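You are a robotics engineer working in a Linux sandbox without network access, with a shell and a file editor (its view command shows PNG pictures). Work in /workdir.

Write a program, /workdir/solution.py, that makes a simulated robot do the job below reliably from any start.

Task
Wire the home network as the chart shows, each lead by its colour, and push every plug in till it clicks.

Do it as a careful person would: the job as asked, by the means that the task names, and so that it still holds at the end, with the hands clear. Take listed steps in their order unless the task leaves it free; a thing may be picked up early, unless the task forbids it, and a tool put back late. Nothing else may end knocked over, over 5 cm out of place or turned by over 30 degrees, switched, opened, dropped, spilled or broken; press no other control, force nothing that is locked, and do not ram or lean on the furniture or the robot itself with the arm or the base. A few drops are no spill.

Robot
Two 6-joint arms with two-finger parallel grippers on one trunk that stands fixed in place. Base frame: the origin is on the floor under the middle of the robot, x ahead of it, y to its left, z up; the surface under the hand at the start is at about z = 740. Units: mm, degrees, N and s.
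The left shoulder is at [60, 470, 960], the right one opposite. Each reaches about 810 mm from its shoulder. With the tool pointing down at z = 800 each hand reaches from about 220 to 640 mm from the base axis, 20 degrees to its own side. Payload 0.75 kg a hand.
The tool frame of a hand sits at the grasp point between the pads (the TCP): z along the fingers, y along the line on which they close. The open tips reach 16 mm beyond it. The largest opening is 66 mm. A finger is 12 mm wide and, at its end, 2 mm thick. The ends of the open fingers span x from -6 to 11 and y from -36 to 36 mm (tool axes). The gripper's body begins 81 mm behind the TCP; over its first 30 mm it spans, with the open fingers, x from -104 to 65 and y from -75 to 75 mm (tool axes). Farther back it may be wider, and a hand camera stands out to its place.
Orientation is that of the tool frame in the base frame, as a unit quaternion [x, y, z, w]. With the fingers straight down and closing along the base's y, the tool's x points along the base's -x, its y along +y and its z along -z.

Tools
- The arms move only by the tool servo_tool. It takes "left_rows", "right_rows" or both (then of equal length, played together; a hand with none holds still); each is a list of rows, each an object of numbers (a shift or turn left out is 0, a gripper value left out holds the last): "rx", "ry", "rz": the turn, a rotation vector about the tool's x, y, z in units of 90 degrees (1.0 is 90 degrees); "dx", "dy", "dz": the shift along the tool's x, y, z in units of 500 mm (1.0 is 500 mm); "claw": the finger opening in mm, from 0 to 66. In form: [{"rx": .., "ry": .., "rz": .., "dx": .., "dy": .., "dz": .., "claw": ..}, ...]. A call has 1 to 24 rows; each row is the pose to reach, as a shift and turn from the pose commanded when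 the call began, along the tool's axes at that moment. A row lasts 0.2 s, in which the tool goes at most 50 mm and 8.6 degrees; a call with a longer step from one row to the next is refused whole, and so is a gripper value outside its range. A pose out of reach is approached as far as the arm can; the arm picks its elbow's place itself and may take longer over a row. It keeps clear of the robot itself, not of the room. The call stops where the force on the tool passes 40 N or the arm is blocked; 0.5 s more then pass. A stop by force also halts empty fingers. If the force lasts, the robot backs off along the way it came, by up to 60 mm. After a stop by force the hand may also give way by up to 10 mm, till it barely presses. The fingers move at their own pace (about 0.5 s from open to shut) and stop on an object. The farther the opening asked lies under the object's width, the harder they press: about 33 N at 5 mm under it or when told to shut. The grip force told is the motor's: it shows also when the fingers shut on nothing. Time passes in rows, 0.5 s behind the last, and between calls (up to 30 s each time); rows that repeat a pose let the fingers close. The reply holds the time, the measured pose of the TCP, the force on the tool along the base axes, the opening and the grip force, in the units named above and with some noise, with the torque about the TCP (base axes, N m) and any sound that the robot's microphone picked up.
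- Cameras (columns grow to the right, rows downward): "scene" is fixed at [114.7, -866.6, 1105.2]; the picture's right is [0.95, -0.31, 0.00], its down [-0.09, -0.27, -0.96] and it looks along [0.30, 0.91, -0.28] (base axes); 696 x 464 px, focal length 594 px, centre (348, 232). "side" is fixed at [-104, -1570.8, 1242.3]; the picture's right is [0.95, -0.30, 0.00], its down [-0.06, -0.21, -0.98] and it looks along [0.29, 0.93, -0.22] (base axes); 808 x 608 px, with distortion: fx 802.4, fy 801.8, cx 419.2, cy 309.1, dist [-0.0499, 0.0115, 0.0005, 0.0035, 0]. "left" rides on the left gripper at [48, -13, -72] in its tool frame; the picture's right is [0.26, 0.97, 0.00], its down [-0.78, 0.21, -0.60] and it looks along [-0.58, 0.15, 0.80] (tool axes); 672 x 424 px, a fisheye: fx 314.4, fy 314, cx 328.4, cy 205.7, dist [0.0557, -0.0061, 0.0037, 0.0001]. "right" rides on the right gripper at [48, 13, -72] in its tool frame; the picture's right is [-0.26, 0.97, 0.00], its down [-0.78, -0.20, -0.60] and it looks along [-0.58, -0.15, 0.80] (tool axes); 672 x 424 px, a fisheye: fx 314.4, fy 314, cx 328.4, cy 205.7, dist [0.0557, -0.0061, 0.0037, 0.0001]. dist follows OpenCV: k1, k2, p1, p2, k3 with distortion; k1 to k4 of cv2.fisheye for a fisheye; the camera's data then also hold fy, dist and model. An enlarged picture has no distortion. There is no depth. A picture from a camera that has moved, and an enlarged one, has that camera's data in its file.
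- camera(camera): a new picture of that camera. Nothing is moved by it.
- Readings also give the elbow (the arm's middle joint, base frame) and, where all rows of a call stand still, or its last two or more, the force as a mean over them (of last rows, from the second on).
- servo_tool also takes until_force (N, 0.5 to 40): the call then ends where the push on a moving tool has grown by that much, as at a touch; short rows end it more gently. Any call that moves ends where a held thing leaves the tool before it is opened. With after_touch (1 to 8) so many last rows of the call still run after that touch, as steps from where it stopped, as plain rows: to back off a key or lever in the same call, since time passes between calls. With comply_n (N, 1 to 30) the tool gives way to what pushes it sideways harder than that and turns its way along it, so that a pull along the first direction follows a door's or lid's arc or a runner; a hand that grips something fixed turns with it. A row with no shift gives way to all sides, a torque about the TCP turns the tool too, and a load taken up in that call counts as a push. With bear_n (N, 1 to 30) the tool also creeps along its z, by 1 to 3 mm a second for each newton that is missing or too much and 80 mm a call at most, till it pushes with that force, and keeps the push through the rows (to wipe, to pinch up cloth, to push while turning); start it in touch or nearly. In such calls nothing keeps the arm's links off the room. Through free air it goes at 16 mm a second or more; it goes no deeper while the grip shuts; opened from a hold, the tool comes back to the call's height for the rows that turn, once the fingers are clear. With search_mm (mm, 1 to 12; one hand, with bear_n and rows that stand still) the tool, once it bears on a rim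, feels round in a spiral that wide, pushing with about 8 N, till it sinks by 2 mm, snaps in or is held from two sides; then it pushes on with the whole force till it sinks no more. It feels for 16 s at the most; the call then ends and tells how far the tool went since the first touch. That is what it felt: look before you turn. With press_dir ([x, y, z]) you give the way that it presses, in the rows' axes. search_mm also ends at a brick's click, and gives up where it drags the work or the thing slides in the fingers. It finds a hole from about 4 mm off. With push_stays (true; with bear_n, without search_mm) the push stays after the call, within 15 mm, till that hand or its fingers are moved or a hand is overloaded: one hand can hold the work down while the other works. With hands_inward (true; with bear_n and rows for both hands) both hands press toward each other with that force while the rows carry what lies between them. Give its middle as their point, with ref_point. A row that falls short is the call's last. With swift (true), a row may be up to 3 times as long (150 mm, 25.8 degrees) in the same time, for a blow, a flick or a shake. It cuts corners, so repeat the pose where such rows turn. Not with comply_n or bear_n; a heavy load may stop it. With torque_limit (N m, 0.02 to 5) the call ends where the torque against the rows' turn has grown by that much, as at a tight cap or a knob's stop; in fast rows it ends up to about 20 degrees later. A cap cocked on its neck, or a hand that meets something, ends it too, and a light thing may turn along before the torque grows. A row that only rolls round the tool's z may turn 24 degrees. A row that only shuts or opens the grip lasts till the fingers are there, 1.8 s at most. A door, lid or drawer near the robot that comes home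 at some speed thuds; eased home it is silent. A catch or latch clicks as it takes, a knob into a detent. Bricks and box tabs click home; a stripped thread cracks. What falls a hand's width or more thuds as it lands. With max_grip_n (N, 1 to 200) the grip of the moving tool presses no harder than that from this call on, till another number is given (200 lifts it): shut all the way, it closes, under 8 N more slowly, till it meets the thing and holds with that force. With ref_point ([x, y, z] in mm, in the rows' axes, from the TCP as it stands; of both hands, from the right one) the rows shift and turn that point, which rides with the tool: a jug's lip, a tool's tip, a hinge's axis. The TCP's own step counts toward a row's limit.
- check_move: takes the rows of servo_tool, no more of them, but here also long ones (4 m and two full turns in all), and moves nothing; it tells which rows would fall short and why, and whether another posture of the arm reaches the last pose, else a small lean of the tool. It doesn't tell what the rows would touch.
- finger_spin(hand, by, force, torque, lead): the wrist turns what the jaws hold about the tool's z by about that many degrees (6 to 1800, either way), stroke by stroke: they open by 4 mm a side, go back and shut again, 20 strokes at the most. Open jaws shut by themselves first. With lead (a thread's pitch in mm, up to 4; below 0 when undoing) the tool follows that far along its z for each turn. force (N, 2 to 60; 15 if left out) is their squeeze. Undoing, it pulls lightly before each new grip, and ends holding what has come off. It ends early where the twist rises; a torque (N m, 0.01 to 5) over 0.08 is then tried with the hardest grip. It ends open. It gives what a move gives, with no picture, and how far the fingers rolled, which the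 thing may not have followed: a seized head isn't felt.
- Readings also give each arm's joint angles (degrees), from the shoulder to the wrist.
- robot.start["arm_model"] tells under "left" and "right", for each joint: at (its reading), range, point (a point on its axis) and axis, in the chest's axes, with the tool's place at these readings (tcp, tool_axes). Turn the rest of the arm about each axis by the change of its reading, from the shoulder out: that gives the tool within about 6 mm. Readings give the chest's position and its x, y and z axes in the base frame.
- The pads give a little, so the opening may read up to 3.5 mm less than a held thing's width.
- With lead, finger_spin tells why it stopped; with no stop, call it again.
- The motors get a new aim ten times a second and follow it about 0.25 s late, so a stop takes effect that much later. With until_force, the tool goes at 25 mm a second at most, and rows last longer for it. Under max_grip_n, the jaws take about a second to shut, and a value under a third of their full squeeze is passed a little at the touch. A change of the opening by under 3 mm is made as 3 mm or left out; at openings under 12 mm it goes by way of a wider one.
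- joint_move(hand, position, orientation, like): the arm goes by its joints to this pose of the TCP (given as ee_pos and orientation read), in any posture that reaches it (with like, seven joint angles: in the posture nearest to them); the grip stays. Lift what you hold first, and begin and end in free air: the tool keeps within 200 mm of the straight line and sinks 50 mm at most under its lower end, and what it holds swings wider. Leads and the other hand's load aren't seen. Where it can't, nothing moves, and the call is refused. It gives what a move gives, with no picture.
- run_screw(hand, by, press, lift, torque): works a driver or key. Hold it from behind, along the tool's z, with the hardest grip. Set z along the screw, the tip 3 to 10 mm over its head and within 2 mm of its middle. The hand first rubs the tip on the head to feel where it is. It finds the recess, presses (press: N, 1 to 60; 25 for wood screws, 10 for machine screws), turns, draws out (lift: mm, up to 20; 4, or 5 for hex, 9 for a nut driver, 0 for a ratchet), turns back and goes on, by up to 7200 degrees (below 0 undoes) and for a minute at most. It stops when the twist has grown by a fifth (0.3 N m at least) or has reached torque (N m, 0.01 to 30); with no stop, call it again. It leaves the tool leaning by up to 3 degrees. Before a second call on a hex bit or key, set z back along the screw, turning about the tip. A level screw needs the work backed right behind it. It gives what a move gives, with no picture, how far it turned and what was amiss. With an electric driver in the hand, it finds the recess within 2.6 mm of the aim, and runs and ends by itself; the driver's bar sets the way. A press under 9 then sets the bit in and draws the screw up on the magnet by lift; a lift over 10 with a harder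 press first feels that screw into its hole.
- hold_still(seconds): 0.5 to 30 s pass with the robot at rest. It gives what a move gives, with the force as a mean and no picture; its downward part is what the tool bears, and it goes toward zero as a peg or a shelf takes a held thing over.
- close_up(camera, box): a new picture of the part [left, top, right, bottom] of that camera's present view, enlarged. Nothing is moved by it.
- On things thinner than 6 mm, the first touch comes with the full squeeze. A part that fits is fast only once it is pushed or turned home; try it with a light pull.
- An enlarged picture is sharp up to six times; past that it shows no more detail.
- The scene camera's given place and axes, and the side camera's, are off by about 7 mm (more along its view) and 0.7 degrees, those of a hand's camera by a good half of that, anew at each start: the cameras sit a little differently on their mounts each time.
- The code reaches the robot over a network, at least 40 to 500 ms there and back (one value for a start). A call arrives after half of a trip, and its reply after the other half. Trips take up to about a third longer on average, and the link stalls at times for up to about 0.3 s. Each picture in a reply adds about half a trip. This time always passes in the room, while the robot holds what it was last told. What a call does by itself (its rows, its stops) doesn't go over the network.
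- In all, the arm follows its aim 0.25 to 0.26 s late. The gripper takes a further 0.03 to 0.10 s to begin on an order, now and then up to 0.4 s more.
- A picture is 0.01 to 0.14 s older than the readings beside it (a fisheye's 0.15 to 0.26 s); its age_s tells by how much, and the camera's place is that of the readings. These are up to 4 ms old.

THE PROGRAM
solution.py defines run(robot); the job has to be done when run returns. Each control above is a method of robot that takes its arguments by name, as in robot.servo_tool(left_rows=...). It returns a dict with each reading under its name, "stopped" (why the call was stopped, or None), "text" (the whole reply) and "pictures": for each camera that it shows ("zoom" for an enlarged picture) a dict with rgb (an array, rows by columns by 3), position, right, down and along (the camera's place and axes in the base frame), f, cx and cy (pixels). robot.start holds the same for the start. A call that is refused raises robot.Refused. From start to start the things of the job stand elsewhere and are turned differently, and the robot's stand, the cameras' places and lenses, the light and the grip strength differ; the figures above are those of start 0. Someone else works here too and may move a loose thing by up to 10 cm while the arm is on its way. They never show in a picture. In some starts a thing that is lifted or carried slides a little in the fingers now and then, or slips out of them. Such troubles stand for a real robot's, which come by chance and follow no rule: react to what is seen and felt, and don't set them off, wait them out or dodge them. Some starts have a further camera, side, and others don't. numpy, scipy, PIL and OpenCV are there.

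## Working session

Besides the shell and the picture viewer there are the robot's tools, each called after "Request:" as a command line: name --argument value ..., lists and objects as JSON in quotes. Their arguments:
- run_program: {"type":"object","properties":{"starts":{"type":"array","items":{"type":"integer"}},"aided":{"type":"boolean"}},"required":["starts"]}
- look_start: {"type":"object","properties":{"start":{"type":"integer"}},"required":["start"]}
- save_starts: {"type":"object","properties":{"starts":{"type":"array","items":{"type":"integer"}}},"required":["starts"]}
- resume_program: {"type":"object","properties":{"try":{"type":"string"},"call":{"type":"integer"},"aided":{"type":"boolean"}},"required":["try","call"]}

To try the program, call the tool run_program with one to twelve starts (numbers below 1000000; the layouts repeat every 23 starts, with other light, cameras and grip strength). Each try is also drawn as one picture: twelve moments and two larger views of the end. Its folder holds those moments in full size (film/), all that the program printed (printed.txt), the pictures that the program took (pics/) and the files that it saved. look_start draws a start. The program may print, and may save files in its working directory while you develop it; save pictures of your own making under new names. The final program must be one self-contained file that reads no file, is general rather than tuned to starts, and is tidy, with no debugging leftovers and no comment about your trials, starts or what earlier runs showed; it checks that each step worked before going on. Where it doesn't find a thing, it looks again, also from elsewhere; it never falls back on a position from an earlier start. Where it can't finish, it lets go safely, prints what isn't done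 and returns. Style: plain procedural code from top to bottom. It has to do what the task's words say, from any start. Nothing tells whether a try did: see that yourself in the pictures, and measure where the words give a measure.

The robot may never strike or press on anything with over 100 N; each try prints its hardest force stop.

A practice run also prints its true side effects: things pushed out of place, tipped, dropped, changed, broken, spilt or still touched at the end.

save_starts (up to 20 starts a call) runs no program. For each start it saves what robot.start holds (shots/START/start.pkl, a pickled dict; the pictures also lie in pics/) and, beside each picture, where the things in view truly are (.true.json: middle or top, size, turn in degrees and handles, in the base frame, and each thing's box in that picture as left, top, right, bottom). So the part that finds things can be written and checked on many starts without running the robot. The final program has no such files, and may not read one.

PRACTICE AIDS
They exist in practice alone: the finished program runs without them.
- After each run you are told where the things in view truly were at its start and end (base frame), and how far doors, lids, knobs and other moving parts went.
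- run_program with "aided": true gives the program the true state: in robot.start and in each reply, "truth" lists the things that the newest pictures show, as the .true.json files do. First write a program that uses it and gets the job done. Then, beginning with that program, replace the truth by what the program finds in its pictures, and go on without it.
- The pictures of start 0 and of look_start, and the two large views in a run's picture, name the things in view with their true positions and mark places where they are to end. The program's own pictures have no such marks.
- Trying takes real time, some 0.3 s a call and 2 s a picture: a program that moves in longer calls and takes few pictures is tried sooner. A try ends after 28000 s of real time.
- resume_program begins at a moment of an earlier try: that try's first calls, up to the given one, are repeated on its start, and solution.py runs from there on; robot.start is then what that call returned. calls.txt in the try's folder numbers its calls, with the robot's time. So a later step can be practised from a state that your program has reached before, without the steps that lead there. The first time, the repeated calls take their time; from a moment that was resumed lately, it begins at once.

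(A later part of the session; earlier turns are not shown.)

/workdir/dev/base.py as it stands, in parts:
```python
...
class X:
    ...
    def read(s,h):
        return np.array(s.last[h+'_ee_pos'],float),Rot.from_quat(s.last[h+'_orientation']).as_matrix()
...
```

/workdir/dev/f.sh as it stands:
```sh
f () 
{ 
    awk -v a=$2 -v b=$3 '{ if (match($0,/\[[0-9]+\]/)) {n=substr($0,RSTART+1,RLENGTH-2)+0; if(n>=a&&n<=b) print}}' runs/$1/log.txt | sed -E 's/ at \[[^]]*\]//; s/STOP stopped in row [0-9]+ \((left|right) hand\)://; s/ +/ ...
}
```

View /workdir/viz/a.png

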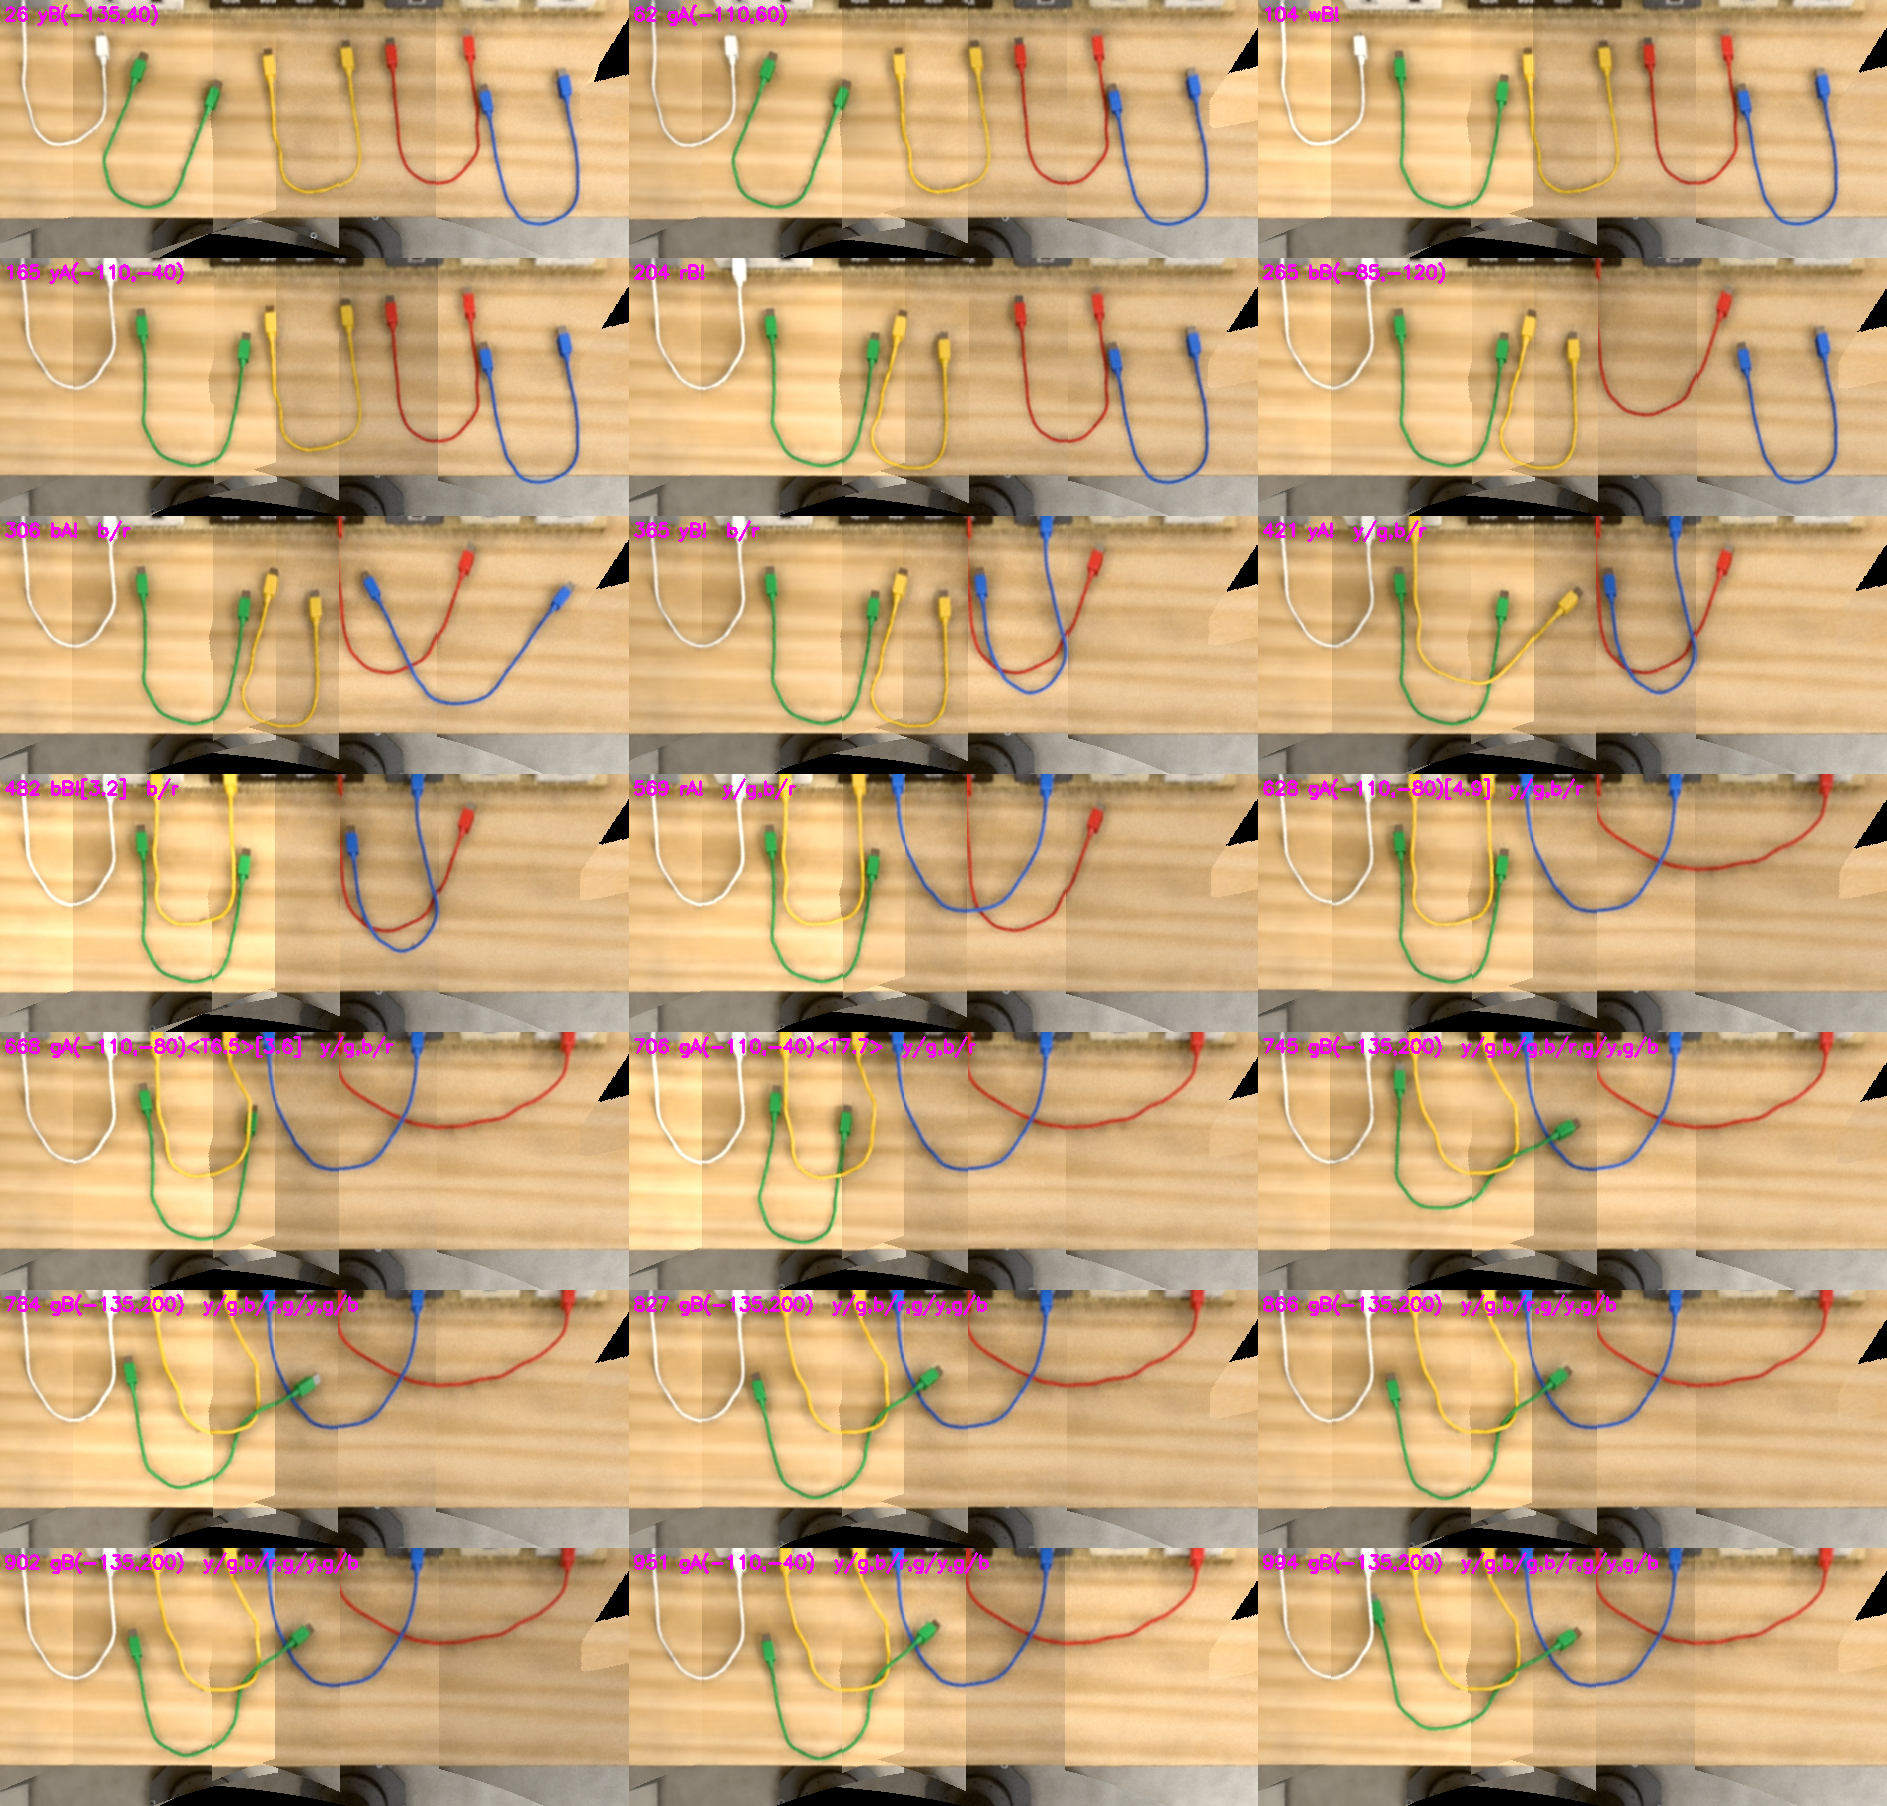

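```bash
cd /workdir; source dev/f.sh; f 017_start5 36 46 230; echo; f 017_start5 630 650 230; echo; f 017_start9 428 442 230
```

```text
 [37] . r d [ 0.7 -1. -20.6] F [-0.6 -0.7 0.5] gap 29.9 
 [38] . r d [-0. -0. -1.2] F [-2.4 -3.2 2.3] gap 29.9 
 [39] . r d [0. 0. 0.] F [-2.8 -4.2 2. ] gap 13.8 
 [39] < close_on True
 [40] . r d [ 0.6 1. 36. ] nose [-51.7 21. 21.4] [-1.6 -0.6 6.7] F [ 1.4 1.5 -1.9] gap 13.8 
 [40] < pick_up True
 [41] held True <[-75.9 18. 21.3] [-1.8 -0.2 6.9]> TRUE [-77. 18. 23.] h7.0 t89
 [41] < carries_cord False
 [41] > put_down right <[-135. 40. 7.5] [0. 0. 3.3]> 80.00
 [42] . r d [-0. 0. 45.7] nose [-54.7 22.5 66.3] [-1.8 -0.2 7. ] F [ 0.8 -0.1 -2.4] gap 0.0 the held thing left the tool; the commanded pose is now the measured one 
 [42] < put_down False
[42] < move_plug False
[43] . r d [0. 0. 0.] nose [-54.7 22.5 66.7] [-1.8 -0.2 7. ] F [-0.5 -0.9 -0.4] gap 28.1 
[44] . r d [ 0.8 1.2 60. ] F [ 1.1 2.1 -1.3] gap 28.1 
[45] . r d [-118.7 -324.9 172.4] F [2.4 1. 0.8] gap 28.1 
[46] . r d [-10.4 -9.1 -32.6] F [1.1 1.5 0.5] gap 28.1 

 [630] . l d [11.6 -8.3 12.1] F [-1.5 2.8 0.4] gap 65.8 
 [631] . l d [ 1.6 2.1 -45.5] F [-0.1 -0.7 1.2] gap 65.8 
 [633] look pic 165 left True (62, 0.78) [-527.8 14.9 -739.8] [-3. 1.1 2.8]
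 [633] < hover_over green@[-108.8 59.1 7. ] h-9
 [633] grip [4.93,[-3.0, 5.5, 30.0]]
 [634] . l d [0. 0. 0.] F [0.1 0.2 1.5] gap 29.9 
 [635] . l d [ 21.5 -3. -31.3] F [-1.8 1.6 0.6] gap 29.9 
 [636] . l d [ 1.1 -3. 1.6] F [-2. 1.9 2. ] gap 29.9 
 [638] . l d [ 0.4 -0.9 -20.7] F [-2. 2.3 0.9] gap 29.9 
 [639] . l d [ 0. 0. -1.6] F [-1.4 2.9 1.1] gap 29.9 
 [640] . l d [0. 0. 0.] F [-0.6 0.1 1.4] gap 15.6 
 [640] < close_on True
 [641] . l d [ 0.4 -0.5 36. ] nose [-87.5 53.5 29.6] [ 1. -0.2 -8.9] F [ 0.5 -2.4 -2.3] gap 15.6 
 [641] < pick_up True
 [642] held True <[-110. 56.5 30. ] [ 0.4 -0.9 -8.8]> TRUE [-111. 56. 31.] h-9.0 t90
 [642] < carries_cord False
 [642] > put_down left <[-110. -80. 7.5] [ 0. 0. -32.3]> 80.00
 [643] . l d [ 0.2 -0.3 33.6] nose [-81.6 59.4 60.3] [ 0.8 -0.4 -8. ] F [ 2.3 -1.2 -3.1] gap 16.4 
 [644] . l d [ -39. -132.7 -3.6] nose [-23.1 -8.5 43.8] [ 3.3 3.3 -21.8] F [-0.2 1.9 -0.1] gap 16.4 the arm was blocked (hand on something outside); the commanded pose is now the m 
 [644] < put_down False
 [644] > put_down left <[-140.1 29.1 7.5] [ 0. 0. -7.3]> 62.37
 [645] . l d [-97.9 -1.4 -5. ] nose [-88.2 50. 42.4] [ 1.1 -0.9 -5.6] F [11.6 -1.2 -3. ] gap 16.4 
 [646] . l d [-26.3 -24.5 3.4] nose [-83.8 53.8 52.9] [ 1.4 -1.7 -2. ] F [ 1.9 -0.8 1. ] gap 16.4 the arm was blocked (hand on something outside); the commanded pose is now the m 
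 [646] < put_down False
[646] < move_plug False
[647] . l d [0. 0. 0.] nose [-83.6 53.8 53. ] [ 1.5 -1.7 -2.1] F [ 1.6 -0.3 0.2] gap 16.4 
[648] . l d [ 0.3 -0.3 -39.7] nose [-84.5 52.3 19.6] [ 1. -2.1 -2.4] F [1.1 0.4 1.4] gap 16.1 
[649] . l d [0. 0. 0.] nose [-86.9 51.5 16.9] [ 0.9 -1.8 -2.5] F [0.2 2.1 0.6] gap 28.1 
[650] . l d [ 0.9 -1.8 60. ] F [ 0.2 -0.5 -1.6] gap 28.1 

 [428] look pic 118 left True (116, 0.98) [-529.9 -26.4 -744.7] [-1.2 3.1 1. ]
 [429] . l d [ 21.9 137.7 0.9] F [ 3. -3.9 0.1] gap 65.9 
 [430] look pic 119 left True (87, 0.97) [-531.4 -31.7 -741.3] [-2.8 2.7 1.3]
 [431] . l d [-15.2 141. -6.7] F [ 2.3 -2.3 0.6] gap 65.9 
 [432] look pic 120 left True (64, 0.93) [-532.3 -33.9 -741.4] [-3.5 2.8 1.4]
[432] stock False filled [6, 5, 8, 1] missing 
[432] plug wB white@[-78.9 239.8 7.7] h1 1.15 0.98 TRUE [-79. 241. 7.] h2.0 t90
[432] plug yA yellow@[-80.3 112.8 7.7] h-3 1.09 0.96 TRUE [-80. 112. 7.] h-5.0 t90
[432] plug bB blue@[-28. -64.1 7.5] h7 1.11 0.88 TRUE [-27. -64. 7.] h6.0 t90
[432] plug gB green@[-92.3 53.6 7.4] h5 1.12 1.0 TRUE [-91. 54. 7.] h4.0 t90
[432] plug gA green@[-111.1 -98.3 7.5] h-6 1.17 1.0 TRUE [-111. -98. 8.] h-6.0 t87
[432] plan bB(-110,0)[3.8] gB! gA! yA! wB! bB! | over b/r,g/b
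 [432] > pick_up right blue@[-28. -64.1 7.5] h7 30 False [6,5,8,1]
 [433] . r d [188. 314.4 -43.4] F [-1.7 -3.7 1.5] gap 65.9 
 [434] . r d [ 7.4 2.7 -42. ] F [-2. -3.6 1.3] gap 65.9 
 [436] look pic 121 right True (176, 0.94) [-524.8 -43.3 -741.9] [ 2.6 3. -2.6]
 [436] < hover_over blue@[-27.7 -63.9 7.9] h6
 [436] grip [3.21,[-3.0, 1.5, 22.0]]
 [437] . r d [0. 0. 0.] F [-1.5 -3. 1. ] gap 21.4 
 [438] . r d [ 16.4 3.7 -36.2] F [-14.1 -11.6 17.3] gap 23.0 
 [439] . r d [ 1.1 -4.1 -13.3] F [-5. -4.3 6.8] gap 22.4 the force on the tool passed its limit at 42 N (the readings are from after the 
 [439] < close_on False
 [439] < pick_up False
[439] < move_plug False
[440] . r d [ 0.9 1.2 64.6] F [ 0.5 0. -2.4] gap 25.0 
[441] . r d [ 5.7 1.2 16.9] F [-0.2 0. -2. ] gap 25.0 
[442] . r d [-126.7 -294.4 217.3] F [2.7 1.3 0. ] gap 25.0 
```

```bash
cd /workdir; python3 dev/v_steps.py 017_start9 0 440 3
```

```text
(no output)
```

View /workdir/viz/a.png

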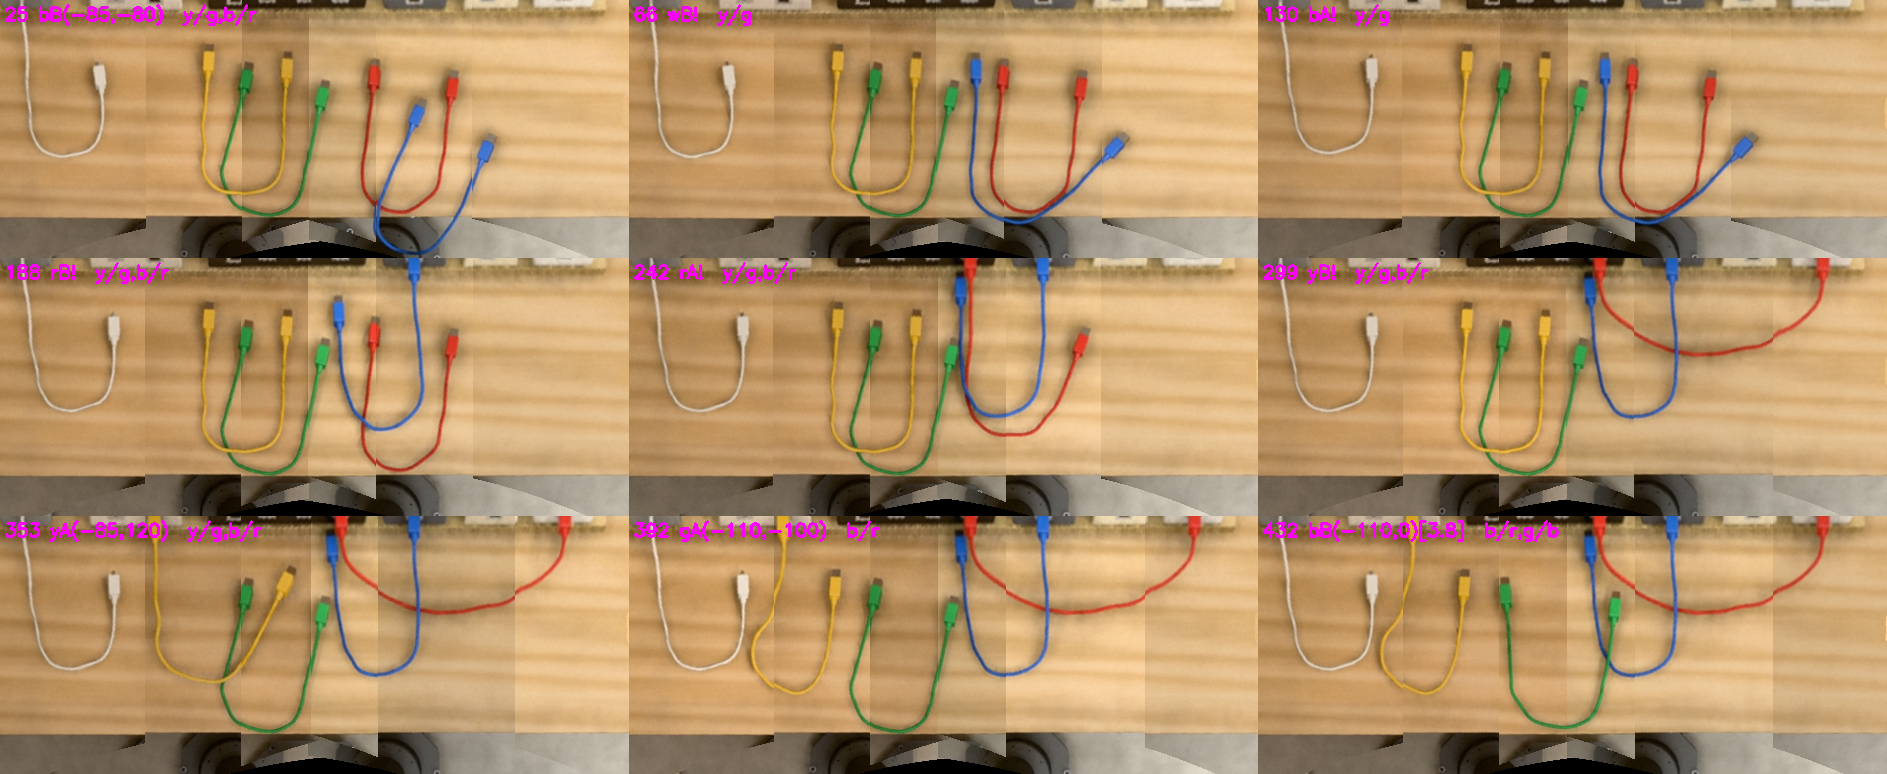

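```bash
cd /workdir; python3 - <<'E'
import re,glob,collections
for f in sorted(glob.glob('runs/01[5-7]*/log.txt')):
    L=open(f).read().split('\n'); out=[]
    for i,l in enumerate(L):
        if '< close_on True' in l:
            g=re.search(r'gap ([\d.]+)',L[i-1])[1]; h=re.search(r'\. (\w) d',L[i-1])[1]
            gr=[x for x in L[max(0,i-25):i] if '] grip' in x]
            gr=re.search(r'grip \[([\d.]+),\[(-?[\d.]+), ([\d.]+)',gr[-1]).groups() if gr else None
            out.append((float(g),h,gr,re.search(r'\[(\d+)\]',l)[1]))
    med=sorted(o[0] for o in out)[len(out)//2]
    print(f.split('/')[1],len(out),med,[o for o in out if abs(o[0]-med)>0.45])
E
```

```text
Traceback (most recent call last):
  File "<stdin>", line 10, in <module>
IndexError: list index out of range
```

```bash
cd /workdir; python3 - <<'E'
import re,glob,collections
for f in sorted(glob.glob('runs/01[5-7]*/log.txt')):
    L=open(f).read().split('\n'); out=[]
    for i,l in enumerate(L):
        if re.search(r'd \[ *-?0\. +-?0\. +-?0\.\].*gap (1[0-9]|[0-9])\.',l) and 'nose' not in l:
            g=re.search(r'gap ([\d.]+)',l)[1]
            gr=[x for x in L[max(0,i-25):i] if '] grip' in x]
            gr=re.search(r'grip \[([\d.]+),\[(-?[\d.]+), ([\d.]+)',gr[-1]) if gr else None
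            out.append((float(g),gr and gr.groups(),re.search(r'\[(\d+)\]',l)[1]))
    if not out: continue
    med=sorted(o[0] for o in out)[len(out)//2]
    print(f.split('/')[1],len(out),med,[o for o in out if abs(o[0]-med)>0.45])
E
```

```text
016_start1 19 13.9 []
016_start11 20 13.7 []
016_start19 37 13.8 []
016_start20 19 13.8 []
016_start8 37 13.8 [(14.3, ('4.46', '-6.0', '1.5'), '1193'), (4.4, ('6.57', '13.0', '5.5'), '1393'), (18.9, ('0.58', '-0.5', '1.5'), '1673'), (0.0, ('1.79', '-3.0', '1.5'), '1708'), (18.4, ('1.11', '-0.5', '1.5'), '1735'), (0.0, ('1.68', '-3.0', '1.5'), '1770'), (0.0, ('1.74', '-3.0', '1.5'), '1803')]
016_start9 27 13.8 [(14.4, ('3.71', '-6.0', '5.5'), '952')]
017_start13 18 13.8 [(2.9, ('4.63', '-6.0', '1.5'), '662')]
017_start4 23 13.9 []
017_start5 45 13.8 [(15.6, ('4.93', '-3.0', '5.5'), '640')]
017_start7 23 13.9 [(19.5, ('0.20', '-6.0', '1.5'), '1762'), (19.3, ('0.00', '-3.0', '1.5'), '1893')]
017_start8 45 13.8 []
017_start9 12 13.8 []
```

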